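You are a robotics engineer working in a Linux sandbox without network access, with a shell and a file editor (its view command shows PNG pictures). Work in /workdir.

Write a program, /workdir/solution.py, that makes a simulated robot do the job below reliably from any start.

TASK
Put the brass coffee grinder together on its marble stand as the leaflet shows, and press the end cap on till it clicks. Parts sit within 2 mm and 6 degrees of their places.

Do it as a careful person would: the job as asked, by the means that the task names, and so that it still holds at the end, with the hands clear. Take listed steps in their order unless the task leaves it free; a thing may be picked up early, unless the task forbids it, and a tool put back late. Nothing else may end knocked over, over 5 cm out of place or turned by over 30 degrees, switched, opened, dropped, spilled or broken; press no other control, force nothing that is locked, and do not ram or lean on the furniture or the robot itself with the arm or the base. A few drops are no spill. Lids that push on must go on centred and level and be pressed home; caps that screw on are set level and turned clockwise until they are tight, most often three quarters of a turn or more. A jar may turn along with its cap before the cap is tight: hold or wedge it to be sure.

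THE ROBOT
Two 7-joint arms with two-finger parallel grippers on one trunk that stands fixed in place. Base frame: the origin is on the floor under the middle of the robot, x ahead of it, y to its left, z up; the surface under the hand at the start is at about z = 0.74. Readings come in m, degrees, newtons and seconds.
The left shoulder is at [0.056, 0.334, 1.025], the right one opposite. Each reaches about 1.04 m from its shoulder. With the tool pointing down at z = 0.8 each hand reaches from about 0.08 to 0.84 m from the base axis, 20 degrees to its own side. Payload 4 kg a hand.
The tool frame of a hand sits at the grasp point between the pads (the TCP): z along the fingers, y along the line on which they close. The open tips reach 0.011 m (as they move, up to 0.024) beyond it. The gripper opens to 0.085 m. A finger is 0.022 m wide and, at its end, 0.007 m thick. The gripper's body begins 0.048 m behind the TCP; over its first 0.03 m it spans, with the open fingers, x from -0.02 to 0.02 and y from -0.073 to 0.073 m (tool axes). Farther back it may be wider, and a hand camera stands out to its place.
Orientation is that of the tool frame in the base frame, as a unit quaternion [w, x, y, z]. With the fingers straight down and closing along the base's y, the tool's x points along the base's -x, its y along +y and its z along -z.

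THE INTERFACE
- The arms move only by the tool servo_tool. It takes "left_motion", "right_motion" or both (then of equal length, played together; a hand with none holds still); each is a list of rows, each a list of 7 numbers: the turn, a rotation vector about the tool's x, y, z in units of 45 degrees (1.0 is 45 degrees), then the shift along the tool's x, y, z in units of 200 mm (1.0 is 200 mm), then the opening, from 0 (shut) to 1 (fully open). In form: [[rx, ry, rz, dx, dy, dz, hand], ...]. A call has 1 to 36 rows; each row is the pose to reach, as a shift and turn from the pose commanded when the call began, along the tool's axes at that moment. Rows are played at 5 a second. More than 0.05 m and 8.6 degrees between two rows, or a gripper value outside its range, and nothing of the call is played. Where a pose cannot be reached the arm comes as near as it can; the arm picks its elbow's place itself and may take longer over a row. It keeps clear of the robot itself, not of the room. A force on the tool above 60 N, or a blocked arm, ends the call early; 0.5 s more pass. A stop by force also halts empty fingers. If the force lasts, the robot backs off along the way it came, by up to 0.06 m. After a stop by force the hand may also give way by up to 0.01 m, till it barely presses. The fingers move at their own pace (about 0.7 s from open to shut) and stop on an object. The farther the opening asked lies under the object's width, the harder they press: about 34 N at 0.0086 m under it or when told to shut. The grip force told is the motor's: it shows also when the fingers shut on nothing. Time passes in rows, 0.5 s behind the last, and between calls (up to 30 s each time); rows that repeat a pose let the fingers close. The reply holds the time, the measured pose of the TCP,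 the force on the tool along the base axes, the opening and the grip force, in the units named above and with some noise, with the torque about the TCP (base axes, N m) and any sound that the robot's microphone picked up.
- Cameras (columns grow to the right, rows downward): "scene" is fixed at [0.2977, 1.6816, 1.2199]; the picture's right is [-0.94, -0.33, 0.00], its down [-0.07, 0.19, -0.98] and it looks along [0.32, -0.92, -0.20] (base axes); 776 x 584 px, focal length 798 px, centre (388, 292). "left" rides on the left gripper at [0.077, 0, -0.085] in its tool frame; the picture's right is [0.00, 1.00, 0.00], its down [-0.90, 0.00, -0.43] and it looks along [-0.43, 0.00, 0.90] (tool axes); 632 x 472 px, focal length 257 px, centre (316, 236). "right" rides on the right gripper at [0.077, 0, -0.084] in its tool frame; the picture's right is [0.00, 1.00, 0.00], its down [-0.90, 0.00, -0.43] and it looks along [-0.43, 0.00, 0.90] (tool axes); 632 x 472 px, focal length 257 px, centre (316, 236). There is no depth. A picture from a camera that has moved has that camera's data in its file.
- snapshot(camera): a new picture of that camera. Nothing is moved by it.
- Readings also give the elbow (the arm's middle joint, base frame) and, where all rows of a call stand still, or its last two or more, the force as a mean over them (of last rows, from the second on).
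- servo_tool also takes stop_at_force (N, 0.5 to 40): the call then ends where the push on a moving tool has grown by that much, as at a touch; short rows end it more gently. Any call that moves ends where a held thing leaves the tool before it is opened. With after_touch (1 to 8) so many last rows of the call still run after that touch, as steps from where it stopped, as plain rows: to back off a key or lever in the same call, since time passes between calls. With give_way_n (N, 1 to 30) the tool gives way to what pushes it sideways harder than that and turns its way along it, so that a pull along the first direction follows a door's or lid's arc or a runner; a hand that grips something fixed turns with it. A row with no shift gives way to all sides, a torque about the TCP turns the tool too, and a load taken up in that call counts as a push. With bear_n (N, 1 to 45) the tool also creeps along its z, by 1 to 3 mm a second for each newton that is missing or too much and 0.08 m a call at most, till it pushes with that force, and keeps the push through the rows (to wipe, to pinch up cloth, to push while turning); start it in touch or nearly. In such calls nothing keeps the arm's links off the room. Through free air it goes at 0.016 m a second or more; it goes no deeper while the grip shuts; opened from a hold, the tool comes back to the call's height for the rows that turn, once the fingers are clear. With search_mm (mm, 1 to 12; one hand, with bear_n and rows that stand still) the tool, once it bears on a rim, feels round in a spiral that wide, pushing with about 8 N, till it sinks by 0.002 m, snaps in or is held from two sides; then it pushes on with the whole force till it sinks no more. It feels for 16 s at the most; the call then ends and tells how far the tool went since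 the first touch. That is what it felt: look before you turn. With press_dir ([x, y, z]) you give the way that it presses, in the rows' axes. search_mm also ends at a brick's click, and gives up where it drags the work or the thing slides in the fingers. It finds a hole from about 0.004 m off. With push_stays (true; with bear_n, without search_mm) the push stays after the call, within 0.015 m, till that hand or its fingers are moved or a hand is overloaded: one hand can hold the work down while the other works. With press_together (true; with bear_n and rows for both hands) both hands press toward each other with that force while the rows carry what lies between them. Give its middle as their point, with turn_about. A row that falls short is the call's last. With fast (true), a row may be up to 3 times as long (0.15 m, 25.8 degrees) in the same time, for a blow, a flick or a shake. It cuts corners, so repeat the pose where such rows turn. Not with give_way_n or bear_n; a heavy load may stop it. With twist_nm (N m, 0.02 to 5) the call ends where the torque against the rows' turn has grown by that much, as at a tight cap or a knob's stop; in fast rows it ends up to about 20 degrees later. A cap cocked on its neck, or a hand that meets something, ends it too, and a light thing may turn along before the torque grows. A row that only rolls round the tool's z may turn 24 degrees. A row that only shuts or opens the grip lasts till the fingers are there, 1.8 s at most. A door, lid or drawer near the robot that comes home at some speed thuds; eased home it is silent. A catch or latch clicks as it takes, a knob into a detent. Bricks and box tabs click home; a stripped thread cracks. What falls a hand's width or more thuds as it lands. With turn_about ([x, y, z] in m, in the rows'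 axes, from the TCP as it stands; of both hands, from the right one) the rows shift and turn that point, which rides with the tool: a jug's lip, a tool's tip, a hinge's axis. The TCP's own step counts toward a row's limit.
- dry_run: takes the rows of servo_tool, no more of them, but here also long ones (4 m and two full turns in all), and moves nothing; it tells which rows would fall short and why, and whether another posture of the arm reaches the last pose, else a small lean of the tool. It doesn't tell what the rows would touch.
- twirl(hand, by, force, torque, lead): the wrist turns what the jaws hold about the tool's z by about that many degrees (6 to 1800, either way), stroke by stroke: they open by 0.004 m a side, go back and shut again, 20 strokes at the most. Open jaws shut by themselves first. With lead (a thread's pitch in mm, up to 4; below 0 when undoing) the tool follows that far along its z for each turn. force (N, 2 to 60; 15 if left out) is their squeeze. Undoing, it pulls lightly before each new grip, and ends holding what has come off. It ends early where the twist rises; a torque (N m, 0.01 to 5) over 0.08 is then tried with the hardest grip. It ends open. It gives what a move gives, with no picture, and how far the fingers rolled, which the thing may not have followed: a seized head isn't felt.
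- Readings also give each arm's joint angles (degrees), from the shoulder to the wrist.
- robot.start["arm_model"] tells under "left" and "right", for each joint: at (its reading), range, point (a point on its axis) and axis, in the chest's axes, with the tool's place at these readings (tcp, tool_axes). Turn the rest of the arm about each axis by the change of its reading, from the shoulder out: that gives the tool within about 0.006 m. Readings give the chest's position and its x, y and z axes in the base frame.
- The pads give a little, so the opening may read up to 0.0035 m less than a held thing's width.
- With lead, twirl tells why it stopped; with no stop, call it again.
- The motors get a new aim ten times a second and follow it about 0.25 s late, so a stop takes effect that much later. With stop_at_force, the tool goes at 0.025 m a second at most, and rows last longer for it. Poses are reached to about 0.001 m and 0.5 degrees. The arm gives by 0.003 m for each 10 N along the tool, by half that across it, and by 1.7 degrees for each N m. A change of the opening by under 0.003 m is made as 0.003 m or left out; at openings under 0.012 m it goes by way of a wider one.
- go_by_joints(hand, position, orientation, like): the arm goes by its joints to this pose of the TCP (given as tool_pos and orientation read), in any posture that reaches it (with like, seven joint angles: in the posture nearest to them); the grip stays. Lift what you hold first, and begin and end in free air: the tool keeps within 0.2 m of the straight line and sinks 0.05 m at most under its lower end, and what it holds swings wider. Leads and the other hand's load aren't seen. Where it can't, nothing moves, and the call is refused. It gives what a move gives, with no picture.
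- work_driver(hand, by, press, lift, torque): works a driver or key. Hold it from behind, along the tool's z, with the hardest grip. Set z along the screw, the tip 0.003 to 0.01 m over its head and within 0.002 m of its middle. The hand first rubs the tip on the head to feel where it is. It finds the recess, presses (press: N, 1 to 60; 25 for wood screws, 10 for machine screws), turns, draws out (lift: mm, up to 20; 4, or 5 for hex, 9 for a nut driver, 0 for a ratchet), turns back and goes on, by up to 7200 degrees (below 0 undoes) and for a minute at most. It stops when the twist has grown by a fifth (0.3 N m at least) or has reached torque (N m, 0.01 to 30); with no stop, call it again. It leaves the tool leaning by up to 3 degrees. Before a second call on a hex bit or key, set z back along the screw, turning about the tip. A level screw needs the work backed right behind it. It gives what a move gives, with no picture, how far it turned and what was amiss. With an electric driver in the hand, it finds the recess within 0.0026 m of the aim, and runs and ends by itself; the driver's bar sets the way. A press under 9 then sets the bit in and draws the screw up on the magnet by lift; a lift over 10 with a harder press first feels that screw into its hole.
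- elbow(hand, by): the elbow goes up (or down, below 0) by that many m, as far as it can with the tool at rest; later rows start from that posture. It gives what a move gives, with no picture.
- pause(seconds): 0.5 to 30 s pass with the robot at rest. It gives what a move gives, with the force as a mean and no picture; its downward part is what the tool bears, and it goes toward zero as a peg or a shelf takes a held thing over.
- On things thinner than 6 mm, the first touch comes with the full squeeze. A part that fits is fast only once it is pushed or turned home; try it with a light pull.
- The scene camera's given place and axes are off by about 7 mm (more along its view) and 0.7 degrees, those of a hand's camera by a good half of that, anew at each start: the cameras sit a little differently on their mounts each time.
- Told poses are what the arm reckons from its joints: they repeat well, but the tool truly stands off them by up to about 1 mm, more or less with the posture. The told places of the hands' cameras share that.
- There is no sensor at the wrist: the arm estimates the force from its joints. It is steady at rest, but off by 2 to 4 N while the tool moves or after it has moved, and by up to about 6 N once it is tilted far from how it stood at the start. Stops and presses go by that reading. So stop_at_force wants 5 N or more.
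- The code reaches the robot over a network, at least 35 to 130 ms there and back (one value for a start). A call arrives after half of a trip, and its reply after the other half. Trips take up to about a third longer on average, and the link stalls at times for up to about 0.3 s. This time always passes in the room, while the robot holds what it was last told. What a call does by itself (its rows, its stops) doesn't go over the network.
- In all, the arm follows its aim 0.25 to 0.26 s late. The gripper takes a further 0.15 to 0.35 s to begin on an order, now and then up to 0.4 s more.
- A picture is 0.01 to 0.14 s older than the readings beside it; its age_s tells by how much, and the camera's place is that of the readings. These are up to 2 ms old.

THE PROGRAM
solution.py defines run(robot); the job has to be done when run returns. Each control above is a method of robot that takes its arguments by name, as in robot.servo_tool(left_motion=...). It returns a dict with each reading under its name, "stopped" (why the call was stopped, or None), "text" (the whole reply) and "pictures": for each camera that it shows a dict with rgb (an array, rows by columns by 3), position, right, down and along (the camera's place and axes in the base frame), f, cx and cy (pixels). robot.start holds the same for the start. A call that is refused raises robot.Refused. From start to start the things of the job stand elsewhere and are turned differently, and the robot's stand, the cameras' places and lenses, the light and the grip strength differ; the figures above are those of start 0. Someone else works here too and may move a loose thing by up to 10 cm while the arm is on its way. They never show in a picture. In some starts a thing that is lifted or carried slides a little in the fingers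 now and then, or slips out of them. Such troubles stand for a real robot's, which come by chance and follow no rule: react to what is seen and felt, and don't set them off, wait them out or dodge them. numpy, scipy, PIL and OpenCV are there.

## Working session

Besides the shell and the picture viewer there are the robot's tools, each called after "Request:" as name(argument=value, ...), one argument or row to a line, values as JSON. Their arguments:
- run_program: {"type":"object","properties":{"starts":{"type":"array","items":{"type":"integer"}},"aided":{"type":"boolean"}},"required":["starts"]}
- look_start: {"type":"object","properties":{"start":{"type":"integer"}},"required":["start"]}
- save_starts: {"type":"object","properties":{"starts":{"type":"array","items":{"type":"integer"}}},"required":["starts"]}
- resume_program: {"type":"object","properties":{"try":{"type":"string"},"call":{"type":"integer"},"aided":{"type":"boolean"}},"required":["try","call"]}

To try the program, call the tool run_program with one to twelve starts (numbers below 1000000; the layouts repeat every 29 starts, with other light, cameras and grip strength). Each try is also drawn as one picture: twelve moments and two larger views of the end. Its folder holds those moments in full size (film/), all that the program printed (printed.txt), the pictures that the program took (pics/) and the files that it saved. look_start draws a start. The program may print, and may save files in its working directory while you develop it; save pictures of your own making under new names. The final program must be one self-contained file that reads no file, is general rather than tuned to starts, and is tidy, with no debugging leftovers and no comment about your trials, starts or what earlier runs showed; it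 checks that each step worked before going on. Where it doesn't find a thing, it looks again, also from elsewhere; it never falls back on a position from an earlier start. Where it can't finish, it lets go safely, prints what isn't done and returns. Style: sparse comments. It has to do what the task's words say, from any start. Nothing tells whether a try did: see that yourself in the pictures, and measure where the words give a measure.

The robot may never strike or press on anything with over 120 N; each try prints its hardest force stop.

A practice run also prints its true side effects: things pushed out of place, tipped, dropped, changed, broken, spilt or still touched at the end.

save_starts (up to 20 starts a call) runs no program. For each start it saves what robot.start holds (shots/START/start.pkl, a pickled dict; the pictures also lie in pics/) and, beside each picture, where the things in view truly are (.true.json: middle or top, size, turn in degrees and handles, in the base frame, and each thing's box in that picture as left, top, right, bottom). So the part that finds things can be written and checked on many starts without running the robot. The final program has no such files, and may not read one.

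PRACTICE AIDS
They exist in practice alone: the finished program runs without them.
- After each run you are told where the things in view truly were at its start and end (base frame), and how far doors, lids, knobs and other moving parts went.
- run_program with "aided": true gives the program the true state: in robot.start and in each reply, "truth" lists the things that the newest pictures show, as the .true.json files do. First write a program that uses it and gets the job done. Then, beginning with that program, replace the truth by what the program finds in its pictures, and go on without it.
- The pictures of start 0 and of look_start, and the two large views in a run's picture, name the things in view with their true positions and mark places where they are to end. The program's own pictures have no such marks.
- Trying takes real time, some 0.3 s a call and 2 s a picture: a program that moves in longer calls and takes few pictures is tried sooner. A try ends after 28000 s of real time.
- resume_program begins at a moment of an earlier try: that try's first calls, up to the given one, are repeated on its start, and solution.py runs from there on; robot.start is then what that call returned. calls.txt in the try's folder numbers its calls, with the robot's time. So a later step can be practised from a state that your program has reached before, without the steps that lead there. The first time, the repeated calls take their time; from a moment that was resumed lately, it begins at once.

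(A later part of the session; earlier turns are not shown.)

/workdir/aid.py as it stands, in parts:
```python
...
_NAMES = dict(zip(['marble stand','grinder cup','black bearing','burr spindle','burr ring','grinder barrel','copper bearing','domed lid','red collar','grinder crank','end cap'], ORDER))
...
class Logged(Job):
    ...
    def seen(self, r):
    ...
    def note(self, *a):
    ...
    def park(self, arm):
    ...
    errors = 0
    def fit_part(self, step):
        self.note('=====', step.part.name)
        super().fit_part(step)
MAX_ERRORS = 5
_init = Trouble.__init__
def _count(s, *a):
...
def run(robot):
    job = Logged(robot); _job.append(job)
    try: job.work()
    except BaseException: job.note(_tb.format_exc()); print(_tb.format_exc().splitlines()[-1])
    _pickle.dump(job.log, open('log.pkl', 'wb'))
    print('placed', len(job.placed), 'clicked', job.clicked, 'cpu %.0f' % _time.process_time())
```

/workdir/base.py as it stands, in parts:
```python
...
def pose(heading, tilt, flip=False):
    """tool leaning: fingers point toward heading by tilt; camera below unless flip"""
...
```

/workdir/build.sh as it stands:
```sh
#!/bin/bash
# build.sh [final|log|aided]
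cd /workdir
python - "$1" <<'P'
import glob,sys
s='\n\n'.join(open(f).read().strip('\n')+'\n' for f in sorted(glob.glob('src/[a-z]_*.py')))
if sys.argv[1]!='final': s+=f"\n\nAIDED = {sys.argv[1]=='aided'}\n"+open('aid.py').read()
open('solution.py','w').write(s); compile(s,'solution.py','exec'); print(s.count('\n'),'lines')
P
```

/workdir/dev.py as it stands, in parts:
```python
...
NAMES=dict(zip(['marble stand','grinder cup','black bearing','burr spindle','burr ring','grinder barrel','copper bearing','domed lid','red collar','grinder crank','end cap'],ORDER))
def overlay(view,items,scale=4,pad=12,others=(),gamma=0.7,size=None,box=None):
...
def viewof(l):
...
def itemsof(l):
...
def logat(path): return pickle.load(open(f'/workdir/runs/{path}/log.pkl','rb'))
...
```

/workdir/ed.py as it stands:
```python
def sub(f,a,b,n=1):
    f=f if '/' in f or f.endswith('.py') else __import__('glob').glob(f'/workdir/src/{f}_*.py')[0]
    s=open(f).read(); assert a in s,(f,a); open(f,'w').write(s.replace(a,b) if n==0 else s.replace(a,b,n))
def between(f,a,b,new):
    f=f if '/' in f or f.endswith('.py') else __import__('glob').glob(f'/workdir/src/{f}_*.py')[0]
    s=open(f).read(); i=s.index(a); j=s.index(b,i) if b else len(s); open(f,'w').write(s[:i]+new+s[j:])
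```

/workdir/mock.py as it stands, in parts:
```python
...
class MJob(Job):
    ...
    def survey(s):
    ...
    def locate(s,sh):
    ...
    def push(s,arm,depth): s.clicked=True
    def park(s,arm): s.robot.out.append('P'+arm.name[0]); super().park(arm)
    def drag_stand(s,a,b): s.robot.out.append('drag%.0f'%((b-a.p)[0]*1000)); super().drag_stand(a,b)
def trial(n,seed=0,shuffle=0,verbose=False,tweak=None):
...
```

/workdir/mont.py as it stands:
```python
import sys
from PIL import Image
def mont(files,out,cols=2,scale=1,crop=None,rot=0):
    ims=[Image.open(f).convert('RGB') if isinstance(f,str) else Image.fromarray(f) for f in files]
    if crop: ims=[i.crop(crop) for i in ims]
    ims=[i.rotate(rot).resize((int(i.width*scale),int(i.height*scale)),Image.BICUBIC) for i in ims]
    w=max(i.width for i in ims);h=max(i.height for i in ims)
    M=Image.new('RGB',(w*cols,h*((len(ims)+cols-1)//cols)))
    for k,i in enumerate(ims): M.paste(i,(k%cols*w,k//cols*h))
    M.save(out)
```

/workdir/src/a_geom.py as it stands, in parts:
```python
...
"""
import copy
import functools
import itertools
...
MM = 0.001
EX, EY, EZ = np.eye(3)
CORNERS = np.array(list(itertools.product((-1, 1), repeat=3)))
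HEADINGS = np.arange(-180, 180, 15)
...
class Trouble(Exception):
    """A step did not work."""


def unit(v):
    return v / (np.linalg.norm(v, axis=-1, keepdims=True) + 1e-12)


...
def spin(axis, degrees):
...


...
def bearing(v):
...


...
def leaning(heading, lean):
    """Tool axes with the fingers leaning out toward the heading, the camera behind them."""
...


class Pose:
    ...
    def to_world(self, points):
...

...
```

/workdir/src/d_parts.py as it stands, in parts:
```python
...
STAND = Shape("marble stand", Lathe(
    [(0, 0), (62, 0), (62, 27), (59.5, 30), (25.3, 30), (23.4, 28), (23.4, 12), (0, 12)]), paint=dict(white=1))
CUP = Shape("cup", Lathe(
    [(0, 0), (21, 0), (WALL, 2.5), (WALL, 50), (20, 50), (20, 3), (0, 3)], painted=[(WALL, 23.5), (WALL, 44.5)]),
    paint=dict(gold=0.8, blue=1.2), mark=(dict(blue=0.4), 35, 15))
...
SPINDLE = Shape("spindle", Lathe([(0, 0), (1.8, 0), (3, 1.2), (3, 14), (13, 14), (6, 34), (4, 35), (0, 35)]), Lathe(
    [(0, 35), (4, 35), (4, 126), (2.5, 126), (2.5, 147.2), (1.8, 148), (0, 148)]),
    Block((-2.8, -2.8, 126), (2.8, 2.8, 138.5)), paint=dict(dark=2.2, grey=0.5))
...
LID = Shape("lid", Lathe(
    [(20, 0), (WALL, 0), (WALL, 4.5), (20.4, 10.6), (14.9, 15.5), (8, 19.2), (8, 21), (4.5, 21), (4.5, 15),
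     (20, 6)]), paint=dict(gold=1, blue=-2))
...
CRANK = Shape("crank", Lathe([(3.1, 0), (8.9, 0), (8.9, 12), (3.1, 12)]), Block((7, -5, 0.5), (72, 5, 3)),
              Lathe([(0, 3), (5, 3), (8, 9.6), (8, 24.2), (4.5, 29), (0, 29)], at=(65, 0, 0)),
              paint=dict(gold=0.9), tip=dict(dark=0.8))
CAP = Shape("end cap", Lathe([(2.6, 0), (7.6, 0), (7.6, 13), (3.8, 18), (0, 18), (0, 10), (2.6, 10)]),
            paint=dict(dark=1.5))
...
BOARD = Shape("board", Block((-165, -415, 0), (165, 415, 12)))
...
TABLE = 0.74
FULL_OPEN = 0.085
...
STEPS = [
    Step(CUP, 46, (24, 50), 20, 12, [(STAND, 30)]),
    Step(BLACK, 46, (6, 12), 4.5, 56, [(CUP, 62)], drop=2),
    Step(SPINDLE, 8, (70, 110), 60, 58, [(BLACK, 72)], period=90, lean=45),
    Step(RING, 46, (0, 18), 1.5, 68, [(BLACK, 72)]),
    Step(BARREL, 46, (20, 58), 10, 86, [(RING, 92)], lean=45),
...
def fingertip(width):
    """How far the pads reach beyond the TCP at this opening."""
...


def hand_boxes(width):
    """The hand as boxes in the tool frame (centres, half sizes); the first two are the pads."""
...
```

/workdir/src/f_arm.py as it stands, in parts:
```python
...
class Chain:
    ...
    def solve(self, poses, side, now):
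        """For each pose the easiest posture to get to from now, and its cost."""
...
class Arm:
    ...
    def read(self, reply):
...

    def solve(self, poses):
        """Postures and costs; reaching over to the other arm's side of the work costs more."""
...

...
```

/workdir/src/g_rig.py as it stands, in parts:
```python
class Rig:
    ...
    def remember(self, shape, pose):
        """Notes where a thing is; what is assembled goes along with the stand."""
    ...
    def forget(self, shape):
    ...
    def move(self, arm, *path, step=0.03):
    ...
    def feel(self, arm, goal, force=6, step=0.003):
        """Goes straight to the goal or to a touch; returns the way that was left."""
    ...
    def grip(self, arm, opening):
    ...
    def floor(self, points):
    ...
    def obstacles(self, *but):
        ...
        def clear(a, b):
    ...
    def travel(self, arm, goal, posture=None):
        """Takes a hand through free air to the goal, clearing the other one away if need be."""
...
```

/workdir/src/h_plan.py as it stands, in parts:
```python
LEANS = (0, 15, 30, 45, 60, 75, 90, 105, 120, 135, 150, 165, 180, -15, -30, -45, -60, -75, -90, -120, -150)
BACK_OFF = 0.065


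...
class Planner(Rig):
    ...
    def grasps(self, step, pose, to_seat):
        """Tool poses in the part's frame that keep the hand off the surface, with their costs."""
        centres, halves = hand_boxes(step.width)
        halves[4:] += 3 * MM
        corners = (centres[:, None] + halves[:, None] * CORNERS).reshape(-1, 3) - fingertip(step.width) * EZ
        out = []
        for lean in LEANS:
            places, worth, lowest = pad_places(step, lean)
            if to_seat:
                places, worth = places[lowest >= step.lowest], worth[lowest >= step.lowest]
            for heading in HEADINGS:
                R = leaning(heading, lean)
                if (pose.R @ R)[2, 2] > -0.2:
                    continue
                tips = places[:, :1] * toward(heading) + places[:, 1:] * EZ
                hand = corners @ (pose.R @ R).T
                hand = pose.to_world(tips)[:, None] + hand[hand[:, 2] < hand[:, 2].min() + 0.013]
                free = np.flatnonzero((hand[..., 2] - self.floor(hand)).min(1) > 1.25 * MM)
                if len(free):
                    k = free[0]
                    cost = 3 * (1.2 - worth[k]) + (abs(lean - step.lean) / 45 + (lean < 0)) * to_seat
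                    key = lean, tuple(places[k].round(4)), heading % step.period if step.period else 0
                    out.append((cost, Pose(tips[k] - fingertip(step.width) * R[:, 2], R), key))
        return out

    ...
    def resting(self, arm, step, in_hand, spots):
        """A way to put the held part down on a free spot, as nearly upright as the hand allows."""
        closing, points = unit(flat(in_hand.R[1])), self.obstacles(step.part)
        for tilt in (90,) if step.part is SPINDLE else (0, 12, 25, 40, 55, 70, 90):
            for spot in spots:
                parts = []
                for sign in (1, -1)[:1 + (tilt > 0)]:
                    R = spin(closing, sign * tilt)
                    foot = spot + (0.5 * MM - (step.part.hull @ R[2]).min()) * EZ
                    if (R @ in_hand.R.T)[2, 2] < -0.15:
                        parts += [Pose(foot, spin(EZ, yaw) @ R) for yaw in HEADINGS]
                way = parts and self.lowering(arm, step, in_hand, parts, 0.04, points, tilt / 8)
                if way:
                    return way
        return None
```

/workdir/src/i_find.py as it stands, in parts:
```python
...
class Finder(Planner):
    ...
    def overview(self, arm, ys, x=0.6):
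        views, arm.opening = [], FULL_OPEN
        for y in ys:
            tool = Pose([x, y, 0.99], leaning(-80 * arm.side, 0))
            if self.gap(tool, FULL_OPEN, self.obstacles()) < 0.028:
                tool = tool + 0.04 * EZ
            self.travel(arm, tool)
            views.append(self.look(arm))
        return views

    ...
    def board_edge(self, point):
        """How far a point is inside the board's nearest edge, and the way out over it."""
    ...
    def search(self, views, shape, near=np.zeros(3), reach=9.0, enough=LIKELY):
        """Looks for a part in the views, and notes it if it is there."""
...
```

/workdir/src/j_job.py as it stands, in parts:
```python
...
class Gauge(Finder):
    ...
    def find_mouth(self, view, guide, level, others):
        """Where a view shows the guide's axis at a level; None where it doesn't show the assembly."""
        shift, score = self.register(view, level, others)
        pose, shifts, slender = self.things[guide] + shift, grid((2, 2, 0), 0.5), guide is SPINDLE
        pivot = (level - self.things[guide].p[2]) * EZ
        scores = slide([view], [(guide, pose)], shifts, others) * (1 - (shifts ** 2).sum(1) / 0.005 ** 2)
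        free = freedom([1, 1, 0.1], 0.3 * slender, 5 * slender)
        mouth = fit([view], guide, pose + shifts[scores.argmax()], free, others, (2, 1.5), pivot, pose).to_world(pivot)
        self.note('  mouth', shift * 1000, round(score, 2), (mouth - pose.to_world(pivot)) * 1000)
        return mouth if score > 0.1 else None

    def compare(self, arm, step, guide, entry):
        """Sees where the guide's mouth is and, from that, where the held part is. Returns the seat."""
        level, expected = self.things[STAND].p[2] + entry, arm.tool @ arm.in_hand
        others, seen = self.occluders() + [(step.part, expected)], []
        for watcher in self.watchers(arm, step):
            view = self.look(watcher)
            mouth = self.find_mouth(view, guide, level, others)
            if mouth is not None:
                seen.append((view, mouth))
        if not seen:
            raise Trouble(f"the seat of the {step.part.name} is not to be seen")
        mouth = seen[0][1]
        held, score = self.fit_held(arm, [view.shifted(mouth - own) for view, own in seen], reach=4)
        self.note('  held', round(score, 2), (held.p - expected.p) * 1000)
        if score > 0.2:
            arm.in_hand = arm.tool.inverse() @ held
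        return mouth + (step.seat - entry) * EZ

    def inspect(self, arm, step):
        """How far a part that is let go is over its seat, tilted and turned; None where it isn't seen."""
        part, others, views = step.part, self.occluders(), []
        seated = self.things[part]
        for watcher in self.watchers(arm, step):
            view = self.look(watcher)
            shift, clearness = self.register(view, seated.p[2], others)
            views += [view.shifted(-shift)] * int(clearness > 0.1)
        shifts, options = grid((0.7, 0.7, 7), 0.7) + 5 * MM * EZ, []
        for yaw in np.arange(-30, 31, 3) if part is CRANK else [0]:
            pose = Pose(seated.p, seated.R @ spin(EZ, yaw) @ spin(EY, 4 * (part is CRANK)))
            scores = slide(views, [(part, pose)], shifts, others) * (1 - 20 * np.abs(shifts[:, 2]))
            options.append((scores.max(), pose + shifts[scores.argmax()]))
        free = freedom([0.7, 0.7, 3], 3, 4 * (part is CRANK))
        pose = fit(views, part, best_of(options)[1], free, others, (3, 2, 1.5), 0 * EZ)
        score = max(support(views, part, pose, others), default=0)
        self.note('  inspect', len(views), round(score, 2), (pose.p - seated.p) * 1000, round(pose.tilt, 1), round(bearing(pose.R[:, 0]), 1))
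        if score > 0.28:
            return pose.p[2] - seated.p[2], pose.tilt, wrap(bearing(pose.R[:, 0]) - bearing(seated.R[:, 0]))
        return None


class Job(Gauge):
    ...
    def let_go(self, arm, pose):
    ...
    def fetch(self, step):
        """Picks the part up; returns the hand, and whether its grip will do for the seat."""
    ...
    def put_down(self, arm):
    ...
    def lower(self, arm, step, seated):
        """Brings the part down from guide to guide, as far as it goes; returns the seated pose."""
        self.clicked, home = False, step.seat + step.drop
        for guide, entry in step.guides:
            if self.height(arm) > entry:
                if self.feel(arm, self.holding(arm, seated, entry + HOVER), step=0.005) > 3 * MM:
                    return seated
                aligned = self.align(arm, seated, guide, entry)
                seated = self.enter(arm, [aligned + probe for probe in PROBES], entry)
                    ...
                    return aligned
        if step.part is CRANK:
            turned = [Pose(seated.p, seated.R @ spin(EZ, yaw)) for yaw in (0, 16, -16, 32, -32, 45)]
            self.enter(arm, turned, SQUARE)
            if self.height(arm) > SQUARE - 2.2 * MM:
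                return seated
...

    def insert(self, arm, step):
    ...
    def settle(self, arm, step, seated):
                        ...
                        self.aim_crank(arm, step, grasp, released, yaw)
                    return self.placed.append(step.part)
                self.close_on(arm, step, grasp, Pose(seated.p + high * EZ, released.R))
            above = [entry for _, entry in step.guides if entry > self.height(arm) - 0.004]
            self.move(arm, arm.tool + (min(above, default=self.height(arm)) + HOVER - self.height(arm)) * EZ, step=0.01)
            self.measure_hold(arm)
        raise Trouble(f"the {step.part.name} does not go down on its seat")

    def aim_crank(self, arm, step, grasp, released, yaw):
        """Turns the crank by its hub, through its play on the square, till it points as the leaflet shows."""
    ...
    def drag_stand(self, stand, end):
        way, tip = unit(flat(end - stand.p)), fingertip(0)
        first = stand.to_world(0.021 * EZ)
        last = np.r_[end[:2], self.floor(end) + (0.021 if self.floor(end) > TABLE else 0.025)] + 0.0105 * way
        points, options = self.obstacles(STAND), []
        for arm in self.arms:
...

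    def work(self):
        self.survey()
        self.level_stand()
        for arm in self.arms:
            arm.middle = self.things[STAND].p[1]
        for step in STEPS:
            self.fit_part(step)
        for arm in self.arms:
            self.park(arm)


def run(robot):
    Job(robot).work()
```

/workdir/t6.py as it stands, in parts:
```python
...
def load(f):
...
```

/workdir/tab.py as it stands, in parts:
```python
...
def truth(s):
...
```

```bash
cd /workdir; sed -n 330,340p runs/017_start6/calls.txt | cut -c1-400; cat > t23.py <<'P'
import re,glob,collections,numpy as np,sys
D=collections.defaultdict(list)
for p in glob.glob(f'runs/{sys.argv[1]}/notes.txt'):
    if '017_start8' in p: continue
    for l in open(p):
        if '=====' in l: cur=l.split()[3]
        m=re.search(r's\] +mouth \[(.*?)\] (\S+) \[',l)
        if m: D[cur,'mouth'].append(float(m[2])); D[cur,'shift'].append(np.linalg.norm(np.array(m[1].split(),float)))
        m=re.search(r's\] +held (\S+) ',l)
        if m: D[cur,'held'].append(float(m[1]))
        m=re.search(r' inspect (\d) (\S+) \[(.*?)\] (\S+)',l)
        if m: D[cur,'insp'].append(f"{m[1]}:{m[2]}/{m[3].split()[2]}/{m[4]}")
for k,v in D.items():
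    print(k, ' '.join(v) if k[1]=='insp' else np.percentile(v,[0,10,50,100]).round(2))
P
python t23.py '017_*'
```

```text
330 392.9 s snapshot
331 394.8 s servo_tool
332 398.0 s go_by_joints
333 398.0 s snapshot
334 399.4 s servo_tool
335 401.1 s servo_tool
336 402.6 s servo_tool
337 403.9 s servo_tool
338 403.9 s snapshot
339 405.8 s servo_tool
340 407.0 s go_by_joints
('cup', 'mouth') [0.46 0.48 0.57 0.61]
('cup', 'shift') [0.3  0.42 1.22 2.42]
('cup', 'held') [0.53 0.56 0.6  0.65]
('cup', 'insp') 2:0.6/-0.9/0.7 2:0.6/-0.8/1.0 2:0.61/-0.6/0.8 2:0.58/-0.5/0.4 2:0.57/-0.9/1.0
('black', 'mouth') [0.44 0.47 0.55 0.61]
('black', 'shift') [0.3  0.42 1.41 2.14]
('black', 'held') [0.46 0.46 0.5  0.56]
('black', 'insp') 2:0.49/-0.7/1.1 2:0.48/-0.8/0.9 2:0.56/-0.4/0.8 2:0.51/-0.4/0.8 2:0.54/-0.6/1.1
('spindle', 'mouth') [0.45 0.45 0.49 0.54]
('spindle', 'shift') [0.52 0.99 1.34 2.25]
('spindle', 'held') [0.48 0.5  0.54 0.58]
('spindle', 'insp') 2:0.58/-0.3/0.3 2:0.55/-0.2/0.0 2:0.63/-0.2/0.2 2:0.58/-0.2/0.3 2:0.56/-0.2/0.6
('burr', 'mouth') [0.41 0.44 0.48 0.53]
('burr', 'shift') [0.3  0.5  1.28 2.5 ]
('burr', 'held') [0.46 0.49 0.52 0.6 ]
('burr', 'insp') 2:0.48/-0.4/0.2 2:0.53/-0.3/0.8 2:0.6/-0.6/0.5 2:0.56/-0.5/0.7 2:0.5/-0.6/0.5
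('barrel', 'mouth') [0.37 0.41 0.48 0.54]
('barrel', 'shift') [0.76 0.97 1.37 2.24]
('barrel', 'held') [0.53 0.53 0.55 0.57]
('barrel', 'insp') 2:0.59/0./0.2 2:0.56/-0.3/0.4 2:0.67/-0.1/0.3 2:0.58/-0.1/0.5 2:0.57/0.1/0.5
('copper', 'mouth') [0.43 0.44 0.49 0.53]
('copper', 'shift') [0.3  0.76 1.41 3.  ]
('copper', 'held') [0.41 0.44 0.46 0.47]
('copper', 'insp') 2:0.42/-0.8/0.4 2:0.44/-0.2/0.1 2:0.46/-0.6/0.9 2:0.45/-0.1/1.2 2:0.43/-0.4/0.4
('lid', 'mouth') [0.31 0.38 0.42 0.53]
('lid', 'shift') [0.3  0.42 1.26 3.33]
('lid', 'held') [0.4  0.45 0.53 0.59]
('lid', 'insp') 2:0.58/-0.5/0.3 2:0.52/-0.1/0.9 2:0.55/-0.4/0.5 2:0.53/-0.4/1.2 2:0.52/-0.1/0.8
('red', 'mouth') [0.42 0.43 0.46 0.51]
('red', 'shift') [0.42 0.55 1.42 2.81]
('red', 'held') [0.63 0.64 0.66 0.71]
('red', 'insp') 2:0.51/-0.1/0.7 2:0.49/-0./0.5 2:0.47/0.1/0.8 2:0.48/-0.1/0.5 2:0.52/-0.1/0.8
('crank', 'mouth') [0.41 0.41 0.43 0.48]
('crank', 'shift') [0.3  0.61 1.64 2.81]
('crank', 'held') [0.49 0.49 0.52 0.59]
('crank', 'insp') 2:0.53/-0.3/5.1 2:0.52/-0.5/5.0 2:0.5/-0.8/4.2 2:0.55/-0.4/5.1 2:0.54/-0.9/4.3
('end', 'mouth') [0.41 0.42 0.46 0.5 ]
('end', 'shift') [0.42 0.55 1.13 3.  ]
('end', 'held') [0.48 0.49 0.7  0.81]
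('end', 'insp') 2:0.59/-1.2/0.9 2:0.58/-1.3/0.8 2:0.6/-1.4/0.4 2:0.57/-0.9/0.5 2:0.56/-0.6/0.4
```

```bash
cd /workdir; cat > t24.py <<'P'
from dev import *
import sys
for p in sorted(glob.glob('runs/01[67]_*/log.pkl')):
    log=pickle.load(open(p,'rb')); done=set(); out=[]
    for k,l in enumerate(log):
        for a,n,pp,R in l['held']:
            if n in done or n not in ('lid','red collar','crank','end cap','black bearing','copper bearing'): continue
            done.add(n); T=Pose(*l['hands'][a=='right'][:2]); w=l['hands'][a=='right'][2]
            step=[s for s in STEPS if s.part.name==n][0]
            c,h=hand_boxes(step.width); pts=(T+-0.04*EZ).to_world((c[:2,None]+h[:2,None]*CORNERS).reshape(-1,3))
            zz=pts[:,2].min(); zz-=0.752 if zz>0.751 else 0.74
            out.append(f"{n[:4]} {zz*1000:.1f} w{w*1000:.1f} t{T.tilt-180:.0f}")
    print(p.split('/')[1],' | '.join(out))
P
python t24.py; grep -c "passed its limit" runs/01[67]*/notes.txt
```

```text
016_start0 
016_start1 blac 4.6 w45.1 t-30 | copp 5.2 w44.8 t-30 | lid 2.1 w44.5 t-0 | red  2.2 w18.9 t-30 | cran 2.4 w17.9 t-15 | end  4.6 w15.7 t-0
016_start18 blac 4.5 w45.6 t-30 | copp 3.6 w46.1 t-30 | lid 1.8 w44.4 t-0 | red  1.6 w17.5 t-30 | cran 1.8 w18.0 t-30 | end  4.7 w16.1 t-0
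016_start2 blac 4.7 w44.9 t-45 | copp 4.1 w44.5 t-30 | lid 1.6 w45.6 t-30 | red  2.2 w17.7 t-30 | cran 2.6 w17.7 t-30 | end  4.8 w16.0 t-30
016_start3 blac 4.9 w46.0 t-30 | copp 5.1 w46.0 t-30 | lid 1.8 w45.5 t-0 | red  1.1 w18.7 t-30 | cran 2.2 w17.3 t-12 | end  4.7 w15.5 t-0
016_start5 blac 4.3 w45.5 t-30 | copp 4.9 w45.8 t-30 | lid 2.1 w44.4 t-15 | red  2.2 w17.5 t-30 | cran 2.1 w17.5 t-45 | end  5.0 w16.1 t-15
017_start0 
017_start16 blac 5.0 w45.5 t-0 | copp 4.1 w45.5 t-30 | lid 2.4 w44.5 t-15 | red  1.4 w18.7 t-30 | cran 2.1 w17.3 t-15 | end  6.1 w16.0 t-15
017_start17 
017_start21 blac 3.9 w44.5 t-30 | copp 4.6 w45.9 t-30 | lid 8.8 w44.5 t-6 | red  1.2 w17.7 t-30 | cran 2.4 w18.0 t-30 | end  6.2 w15.6 t-15
017_start26 blac 4.3 w46.0 t-30 | copp 5.0 w44.4 t-30 | lid 2.2 w46.0 t-15 | red  1.7 w18.4 t-30 | cran 1.0 w18.0 t-30 | end  6.3 w16.0 t-15
017_start4 blac 5.0 w45.6 t-0 | copp 4.6 w45.9 t-30 | lid 2.2 w44.5 t-15 | red  1.0 w17.6 t-30 | cran 0.8 w17.1 t-19 | end  6.4 w15.1 t-0
017_start6 blac 5.1 w45.6 t-30 | copp 5.3 w44.9 t-30 | lid 5.9 w43.9 t-1 | red  2.0 w17.5 t-30 | cran 2.2 w17.3 t-30 | end  5.6 w15.6 t-0
017_start8 
runs/016_start0/notes.txt:0
runs/016_start1/notes.txt:0
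runs/016_start18/notes.txt:0
runs/016_start2/notes.txt:0
runs/016_start3/notes.txt:0
runs/016_start5/notes.txt:0
runs/017_start0/notes.txt:0
runs/017_start16/notes.txt:0
runs/017_start17/notes.txt:0
runs/017_start21/notes.txt:0
runs/017_start26/notes.txt:0
runs/017_start4/notes.txt:0
runs/017_start6/notes.txt:1
runs/017_start8/notes.txt:0
```

```bash
cd /workdir; cat > t25.py <<'P'
from dev import *
log=logat('017_start6')
L=[l for l in log if l['n'] in (333,338)]
ims=[]
for l in L:
    v=viewof(l); it=itemsof(l); print(l['n'],l['hands'][1][0],it[LID].p,it[BOARD].p,bearing(it[BOARD].R[:,0]), bearing(Pose(*l['hands'][1][:2]).R[:,1]), l['truth'].get('domed lid'))
    ims.append(overlay(v,[(LID,it[LID]),(BOARD,it[BOARD])],size=760,box=(140,120,500,440)))
cv2.imwrite('pics/a.png',np.hstack(ims)[...,::-1])
P
python t25.py
```

```text
333 [ 0.48 -0.25  0.83] [ 0.48 -0.25  0.74] [0.68 0.03 0.74] -0.017181424807197258 -120.12858283702599 {'name': 'domed lid', 'centre': [0.483, -0.251, 0.75], 'size': [0.046, 0.046, 0.021], 'yaw': 56.0, 'tilt': 0, 'foot_top_z': [0.74, 0.761]}
338 [ 0.48 -0.25  0.81] [ 0.48 -0.25  0.78] [0.68 0.03 0.74] -0.017181424807197258 -119.54703478767075 {'name': 'domed lid', 'centre': [0.482, -0.253, 0.791], 'size': [0.046, 0.046, 0.021], 'yaw': 54.0, 'tilt': 6, 'foot_top_z': [0.778, 0.805]}
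```

View /workdir/pics/a.png

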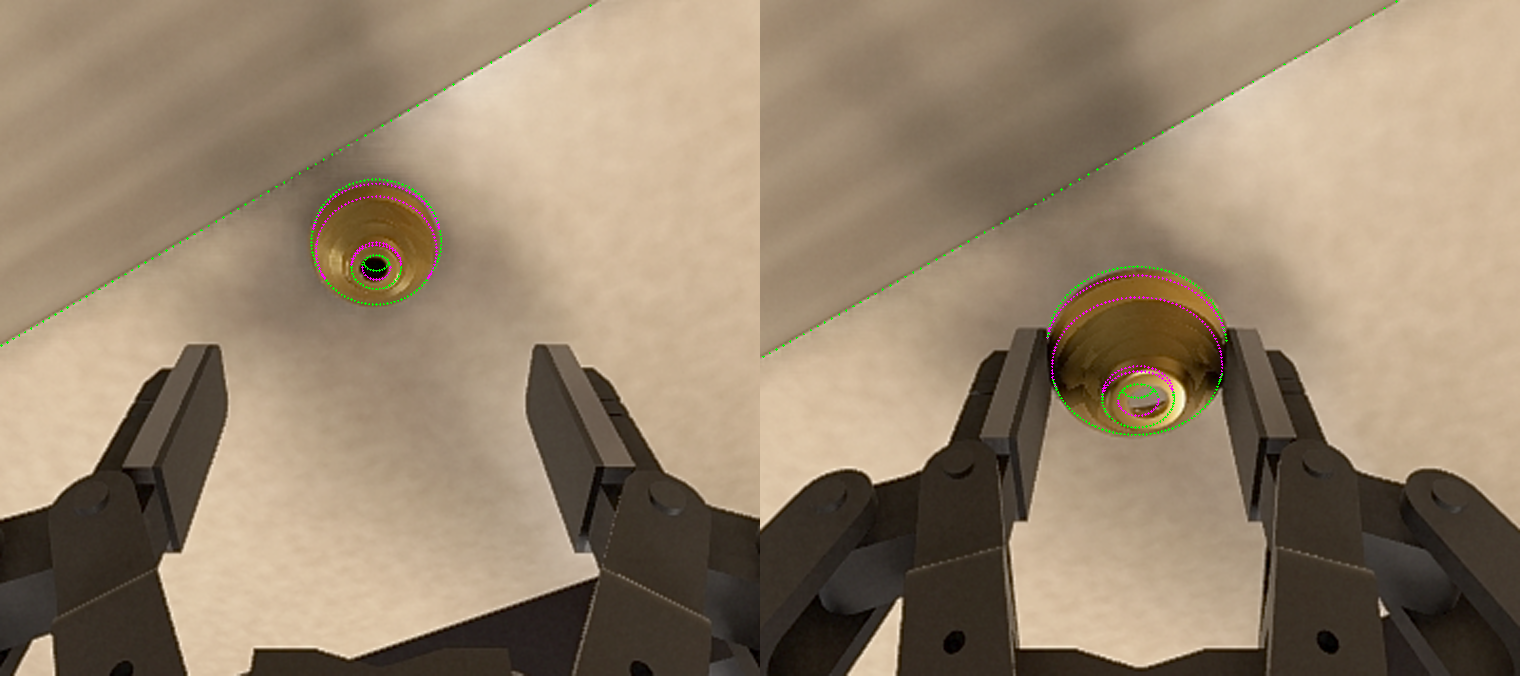

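```bash
cd /workdir; for f in runs/01[67]_*/notes.txt; do grep -B4 -A5 "slipped out" $f | grep -v "search\|mouth\|held" | cut -c1-170 | sed "s/^/${f:5:11} /"; done | head -90
```

```text
016_start18 [47 80s] plan black bearing right True 30 [-30.  71. -25.  33.  -1.  95. -57.]
016_start18 [52 87s] confirm black bearing 0.93 [ 0.1  0.5 -0. ] 0
016_start18 [57 94s] hold 0.53 [-0.6 -0.1  1.3] [ 0.   0.3 -0. ]
016_start18 [62 104s] TROUBLE the black bearing slipped out of the fingers
016_start18 [67 110s] plan black bearing right True 0 [-10.  48. -25.  76.  21.  60. -93.]
016_start18 [71 117s] confirm black bearing 0.76 [-0.7  0.2 -0. ] 0
016_start18 [76 124s] hold 0.51 [-0.5  0.1  1.5] [-0.1  0.1 -0. ]
016_start18 --
016_start18 [220 248s] ===== barrel
016_start18 [220 248s] plan barrel right True 60 [-28.  71. -25.  60. -18.  95. -44.]
016_start18 [223 253s] confirm barrel 1.05 [-1.1  1.   0. ] 0
016_start18 [228 261s] TROUBLE the barrel slipped out of the fingers
016_start18 [233 268s] plan barrel right True 60 [   6.   66.    5.   43.  -14.  104. -168.]
016_start18 [236 274s] confirm barrel 1.13 [-0.7 -0.2 -0. ] 92
016_start18 [244 280s] hold 0.61 [-2.4 -0.1  2.2] [ 0.  -3.3 -0. ]
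016_start18 [249 292s] hold 0.55 [ 0.9  0.3 -0.8] [ 0.   2.8 -0. ]
016_start18 --
016_start18 [323 348s] plan lid right True 0 [-25.  36. -25. 106.  21.  43. -26.]
016_start18 [326 354s] confirm lid 0.95 [-0.2  0.1 -0. ] 0
016_start18 [331 361s] hold 0.49 [-1.6  0.1  1.6] [-0.  -0.8 -0. ]
016_start18 [335 368s] TROUBLE the lid slipped out of the fingers
016_start18 [340 375s] plan lid right True 0 [-14.  41. -25.  91.  21.  52. -78.]
016_start18 [343 380s] confirm lid 1.03 [-0.7  0.5 -0. ] 0
016_start18 [348 387s] hold 0.47 [-1.7 -0.1  1.5] [-0.  -1.7  0. ]
016_start18 [353 394s] hold 0.46 [ 0.4  0.  -0.1] [ 0.1  0.5 -0. ]sed: -e expression #1, char 17: unknown option to 's'
sed: -e expression #1, char 17: unknown option to 's'
sed: -e expression #1, char 17: unknown option to 's'
sed: -e expression #1, char 17: unknown option to 's'
sed: -e expression #1, char 17: unknown option to 's'
sed: -e expression #1, char 17: unknown option to 's'
sed: -e expression #1, char 17: unknown option to 's'
sed: -e expression #1, char 17: unknown option to 's'
sed: -e expression #1, char 17: unknown option to 's'
```

```bash
cd /workdir; for f in runs/016_start[1235]/notes.txt runs/017_start6/notes.txt; do echo $f; grep -B3 -A4 "slipped out" $f | grep -v "search\|mouth\|held\|plan" | cut -c1-130; done | head -60; cat > t26.py <<'P'
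from dev import *
for p in sorted(glob.glob('runs/01[67]_*/log.pkl')):
    log=pickle.load(open(p,'rb')); inv={s.name:k for k,s in NAMES.items()}
    import re
    for m in re.finditer(r'\[(\d+) \d+s\] TROUBLE the (.*) slipped',open(p.replace('log.pkl','notes.txt')).read()):
        n=int(m[1]); key=inv[m[2]]
        before=[l['truth'][key] for l in log if l['n']<n and key in l['truth']][-1]
        after=[l['truth'][key] for l in log if l['n']>n and key in l['truth']][0]
        print(p[5:16],n,m[2],before['centre'],'->',after['centre'],'tilt',after['tilt'])
P
python t26.py
```

```text
runs/016_start1/notes.txt
runs/016_start2/notes.txt
runs/016_start3/notes.txt
runs/016_start5/notes.txt
[341 382s] confirm red collar 1.19 [-0.3  0.5 -0. ] 0
[346 389s] hold 0.61 [ 0.1 -0.1  0. ] [ 0.   0.7 -0. ]
[350 398s] TROUBLE the red collar slipped out of the fingers
[358 409s] confirm red collar 1.19 [-0.4  0.7 -0. ] 0
[363 416s] hold 0.65 [-1.2  0.1  1.4] [-0.  -0.1  0. ]
--
[401 458s]   refused go_by_joints it found no way there; nothing moved
[401 458s] TROUBLE go_by_joints was refused: it found no way there; nothing moved
[405 466s] TROUBLE the crank slipped out of the fingers
[413 486s] confirm crank 0.91 [-2.5 -0.6  0. ] 0
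[418 493s] hold 0.6 [-1.6 -0.2  1.7] [ 0.3 -0.2  1.1]
runs/017_start6/notes.txt
[78 124s] confirm black bearing 0.81 [ 0.6 -0.7 -0. ] 0
[83 131s] TROUBLE the black bearing slipped out of the fingers
[91 148s] confirm black bearing 0.99 [1.1 0.  0. ] 0
[96 155s] hold 0.56 [ 0.4 -0.   0.2] [-0.1  0.5  0. ]
--
[228 272s] confirm barrel 1.19 [-1.3  1.6 -0. ] 17
[233 278s] hold 0.6 [ 1.2  0.1 -1.9] [-0.1  2.2  0.2]
[237 285s] TROUBLE the barrel slipped out of the fingers
[259 319s] confirm barrel 1.1 [-1.8 -1.2 -0. ] 90
016_start18 62 black bearing [0.648, -0.435, 0.8] -> [0.623, -0.296, 0.76] tilt 0
016_start18 228 barrel [0.495, -0.234, 0.771] -> [0.534, -0.223, 0.774] tilt 89
016_start18 335 lid [0.485, -0.391, 0.791] -> [0.558, -0.313, 0.762] tilt 0
016_start5/ 350 red collar [0.742, 0.432, 0.796] -> [0.714, 0.095, 0.756] tilt 180
016_start5/ 405 crank [0.779, 0.349, 0.807] -> [0.648, 0.277, 0.766] tilt 0
017_start6/ 83 black bearing [0.742, -0.339, 0.76] -> [0.741, -0.339, 0.76] tilt 0
017_start6/ 237 barrel [0.494, -0.341, 0.816] -> [0.4, -0.438, 0.763] tilt 90
```

```bash
cd /workdir; cat > e1.py <<'P'
from ed import *
sub('a','''    """A step did not work."""
''','''    """A step did not work."""


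class StandMoved(Trouble):
    """The stand is not where it was last seen."""
''')
# crank: pads over the arm stay above it
sub('h','''                free = np.flatnonzero((hand[..., 2] - self.floor(hand)).min(1) > 1.25 * MM)
''','''                over_arm = step.part is CRANK and abs(R[0, 1]) > 0.3
                free = np.flatnonzero(((hand[..., 2] - self.floor(hand)).min(1) > 1.25 * MM)
                                      & (lowest > (4.5 * MM if over_arm else -1)))
''')
sub('h','''                places, worth = places[lowest >= step.lowest], worth[lowest >= step.lowest]
''','''                places, worth, lowest = (values[lowest >= step.lowest] for values in (places, worth, lowest))
''')
sub('h','''BACK_OFF = 0.065
''','''RESTING_TILTS = (0, 12, 25, 40, 55, 70, 90)
BACK_OFF = 0.065
''')
sub('h','''        for tilt in (90,) if step.part is SPINDLE else (0, 12, 25, 40, 55, 70, 90):
''','''        for k, tilt in enumerate((90,) if step.part is SPINDLE else RESTING_TILTS):
''')
sub('h','0.04, points, tilt / 8)','0.04, points, 1.8 * k)')
sub('i','''        views, arm.opening = [], FULL_OPEN
''','''        views, arm.opening = [], 0 if arm.held else FULL_OPEN
''')
sub('j','return mouth if score > 0.1 else None','return mouth if score > 0.2 else None')
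sub('j','int(clearness > 0.1)','int(clearness > 0.2)')
sub('j','raise Trouble(f"the seat of','raise StandMoved(f"the seat of')
between('j','    def fit_part(self, step):','    def drag_stand','''    def press_cap(self, arm):
        """Presses on the cap with shut fingertips."""
        top = self.things[CAP].to_world((CAP.height + fingertip(0)) * EZ)
        tools = [Pose(top + 0.025 * EZ, leaning(heading, 0)) for heading in HEADINGS]
        tool = tools[arm.solve(tools)[1].argmin()]
        self.grip(arm, 0)
        self.travel(arm, tool)
        self.feel(arm, Pose(top, tool.R))
        self.push(arm, arm.tool.p[2] - top[2] + 2.5 * MM)
        self.move(arm, tool + 0.02 * EZ)

    def fit_part(self, step):
        for attempt in range(10):
            try:
                self.level_stand()
                arm = next((a for a in self.arms if a.held), None)
                arm, direct = (arm, attempt % 3 < 2) if arm else self.fetch(step)
                if direct:
                    self.insert(arm, step)
                else:
                    self.put_down(arm)
            except Trouble as trouble:
                print("Trying again:", trouble)
                if isinstance(trouble, StandMoved):
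                    self.forget(STAND)
            if step.part in self.placed:
                return
        raise Trouble(f"the {step.part.name} could not be fitted")

    def level_stand(self):
        """Draws a stand that rests on the board's edge wholly onto the board, or off it, by its recess."""
        for attempt in range(5):
            stand = self.locate(STAND)
            depth, outward = self.board_edge(stand.p)
            if self.placed or (stand.tilt < 2 and not -STAND.radius + MM < depth < 0.012):
                for arm in self.arms:
                    arm.middle = stand.p[1]
                return self.remember(STAND, Pose([*stand.p[:2], self.floor(stand.p)]))
            for arm in self.arms:
                if arm.held:
                    self.put_down(arm)
            ends = [stand.p + (depth - goal) * outward for goal in (0.015, -STAND.radius - 0.005 - 0.002 * attempt)]
            points = self.obstacles(STAND, BOARD)[:, :2]
            costs = [np.linalg.norm(end - stand.p) + (np.linalg.norm(points - end[:2], axis=1).min() < 0.066)
                     for end in ends]
            self.note('drag', stand.p * 1000, stand.tilt, depth, costs)
            self.drag_stand(stand, ends[int(np.argmin(costs))])
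        raise Trouble("the stand does not stand level")

''')
sub('j','''        first = stand.to_world(0.021 * EZ)
        last = np.r_[end[:2], self.floor(end) + (0.021 if self.floor(end) > TABLE else 0.025)] + 0.0105 * way
''','''        first = stand.to_world(0.019 * EZ)
        last = np.r_[end[:2], self.floor(end) + (0.019 if self.floor(end) > TABLE else 0.024)] + 0.0165 * way
''')
sub('j','''                    if step.part is CRANK:
                        self.aim_crank(arm, step, grasp, released, yaw)
                    return self.placed.append(step.part)
''','''                    self.placed.append(step.part)
                    if step.part is CRANK:
                        self.aim_crank(arm, step, grasp, released, yaw)
                    if step.part is CAP and not self.clicked:
                        self.press_cap(arm)
                    return
''')
between('j','    def work(self):',None,'''    def work(self):
        self.survey()
        for step in STEPS:
            self.fit_part(step)
        if not self.clicked:
            raise Trouble("the end cap has not clicked")

    def withdraw(self, arm):
        """Puts down what the hand holds, on a free spot or else right below, and takes the hand clear."""
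        with contextlib.suppress(Trouble):
            if arm.held:
                self.put_down(arm)
        with contextlib.suppress(Trouble):
            if arm.held:
                self.feel(arm, arm.tool + (TABLE - arm.tool.p[2]) * EZ)
                self.let_go(arm, arm.tool @ arm.in_hand)
        with contextlib.suppress(Trouble):
            arm.opening = 0 if arm.held else FULL_OPEN
            self.park(arm)


def run(robot):
    job = Job(robot)
    try:
        job.work()
    except Trouble as trouble:
        missing = [step.part.name for step in STEPS if step.part not in job.placed]
        print(f"Not finished: {trouble}. Parts not fitted: {', '.join(missing) or 'none'}.")
    finally:
        for arm in job.arms:
            job.withdraw(arm)
''')
sub('a','import copy\n','import contextlib\nimport copy\n')
sub('aid.py','''    try: job.work()
''','''    try:
        job.work()
        for arm in job.arms: job.withdraw(arm)
''')
P
python e1.py; export OMP_NUM_THREADS=1; ./build.sh log; python mock.py 0 0 0 7 7 3; python mock.py 1 0 7; python mock.py 2 0 7;python mock.py 3 0 7
```

```text
1872 lines
0 OK   333s 183c cpu 12 near 0.19 Pl Pr drag-37 cup:l30 blac:r15 spin:l60 burr:l45 barr:l60 Pr Pl copp:l30 lid:l0 red :l0 cran:l0 end :r0 Pl
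7 OK   360s 191c cpu 14 near 0.17 Pl Pr cup:l30 blac:r0 spin:l60 Pl burr:l45 barr:r45 copp:l30 lid:r15 red :l45 cran:l*75 cran:l30 end :r0
7 OK   360s 191c cpu 15 near 0.17 Pl Pr cup:l30 blac:r0 spin:l60 Pl burr:l45 barr:r45 copp:l30 lid:r15 red :l45 cran:l*75 cran:l30 end :r0
3 OK   346s 187c cpu 13 near 0.18 Pl Pr drag34 cup:l30 blac:r30 spin:r60 burr:l45 barr:r60 copp:l30 lid:r0 red :l30 cran:l0^ end :r0
7 OK   360s 191c cpu 15 near 0.17 Pl Pr cup:l30 blac:r0 spin:l60 Pl burr:l45 barr:r45 copp:l30 lid:r15 red :l45 cran:l*75 cran:l30 end :r0
7 OK   381s 191c cpu 15 near 0.17 Pl Pr cup:l30 blac:r0 spin:l60 Pl burr:l45 barr:r60^ Pr copp:l30 lid:r15 red :l45 cran:l*75 cran:l30 end :r0
7 OK   360s 191c cpu 14 near 0.17 Pl Pr cup:l30 blac:r0 spin:l60 Pl burr:l45 barr:r45 copp:l30 lid:r15 red :l45 cran:l*75 cran:l30 end :r0
```

```bash
cd /workdir; cat > e1.py <<'P'
from ed import *
sub('j','''                    self.placed.append(step.part)
                    if step.part is CRANK:
                        self.aim_crank(arm, step, grasp, released, yaw)
                    if step.part is CAP and not self.clicked:
                        self.press_cap(arm)
                    return
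''','''                    if step.part is CRANK:
                        self.aim_crank(arm, step, grasp, released, yaw)
                    return self.placed.append(step.part)
''')
sub('j','''        if not self.clicked:
            raise Trouble("the end''','''        for arm in self.arms:
            if not self.clicked:
                self.press_cap(arm)
        if not self.clicked:
            raise Trouble("the end''')
sub('aid.py','''MAX_ERRORS = 5
''','''    def topple(self, step, tilts):
        global RESTING_TILTS
        keep, RESTING_TILTS, self.toppling = RESTING_TILTS, tilts, True
        self.note('===== topple', step.part.name)
        for _ in range(3):
            try:
                arm, _ = self.fetch(step); self.put_down(arm); break
            except Trouble: pass
        RESTING_TILTS, self.toppling = keep, False
        self.forget(step.part)
    toppling = False; skew = 0; soft = False
    def choose_grasp(self, step, pose, destination):
        key = [k for k, s in _NAMES.items() if s is step.part][0]; t = self.truth.get(key)
        if t and destination == self.seating: self.note('POSE', step.part.name, 'tilt %.0f true %s' % (pose.tilt, t['tilt']), (pose.to_world(step.part.middle) - t['centre']) * 1000)
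        return None if self.toppling and destination == self.seating else super().choose_grasp(step, pose, destination)
    def close_on(self, arm, step, *a):
        super().close_on(arm, step, *a)
        if step.part is SPINDLE and self.skew: arm.in_hand = arm.in_hand @ Pose(R=spin(EZ, self.skew)); self.skew = 0
    def push(self, arm, depth):
        if self.soft and arm.held and arm.held.part is CAP: return
        super().push(arm, depth)
    def survey(self):
        super().survey()
        if not STRESS: return
        s = self.things[STAND].p; c = self.things[CUP].p
        key = min(STRESS, key=lambda k: np.hypot(k[0] - c[0], k[1] - c[1])); todo = STRESS[key]
        self.note('stress', todo); self.level_stand()
        for name, value in todo.items():
            if name in ('skew', 'soft'): setattr(self, name, value)
            else: self.topple([s for s in STEPS if s.part.name.startswith(name)][0], (180, 168, 155, 140, 125) if value == 180 else (90,))
STRESS = eval(open('/workdir/stress.txt').read()) if False else @STRESS@
MAX_ERRORS = 7
''')
sub('aid.py',"eval(open('/workdir/stress.txt').read()) if False else ","")
sub('/workdir/build.sh',"open('aid.py').read()","open('aid.py').read().replace('@STRESS@',open('stress.txt').read() if sys.argv[1]=='stress' else '{}')")
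P
python e1.py; python - <<'P'
from tab import truth
plan={1:dict(black=180,lid=180,skew=25),5:dict(copper=180,cup=180,soft=1),15:dict(burr=180,barrel=180,skew=-10),18:dict(black=180,crank=180,end=90),20:dict(copper=180,red=90,spindle=90),0:{},7:{},8:{}}
S={tuple(truth(n)['grinder cup']['centre'][:2]):v for n,v in plan.items()}
print(S); open('stress.txt','w').write(repr(S))
P
./build.sh stress
```

```text
{(0.563, 0.083): {'black': 180, 'lid': 180, 'skew': 25}, (0.531, 0.165): {'copper': 180, 'cup': 180, 'soft': 1}, (0.541, 0.161): {'burr': 180, 'barrel': 180, 'skew': -10}, (0.665, 0.26): {'black': 180, 'crank': 180, 'end': 90}, (0.532, 0.252): {'copper': 180, 'red': 90, 'spindle': 90}, (0.729, 0.416): {}, (0.622, 0.34): {}, (0.496, 0.038): {}}
1903 lines
```

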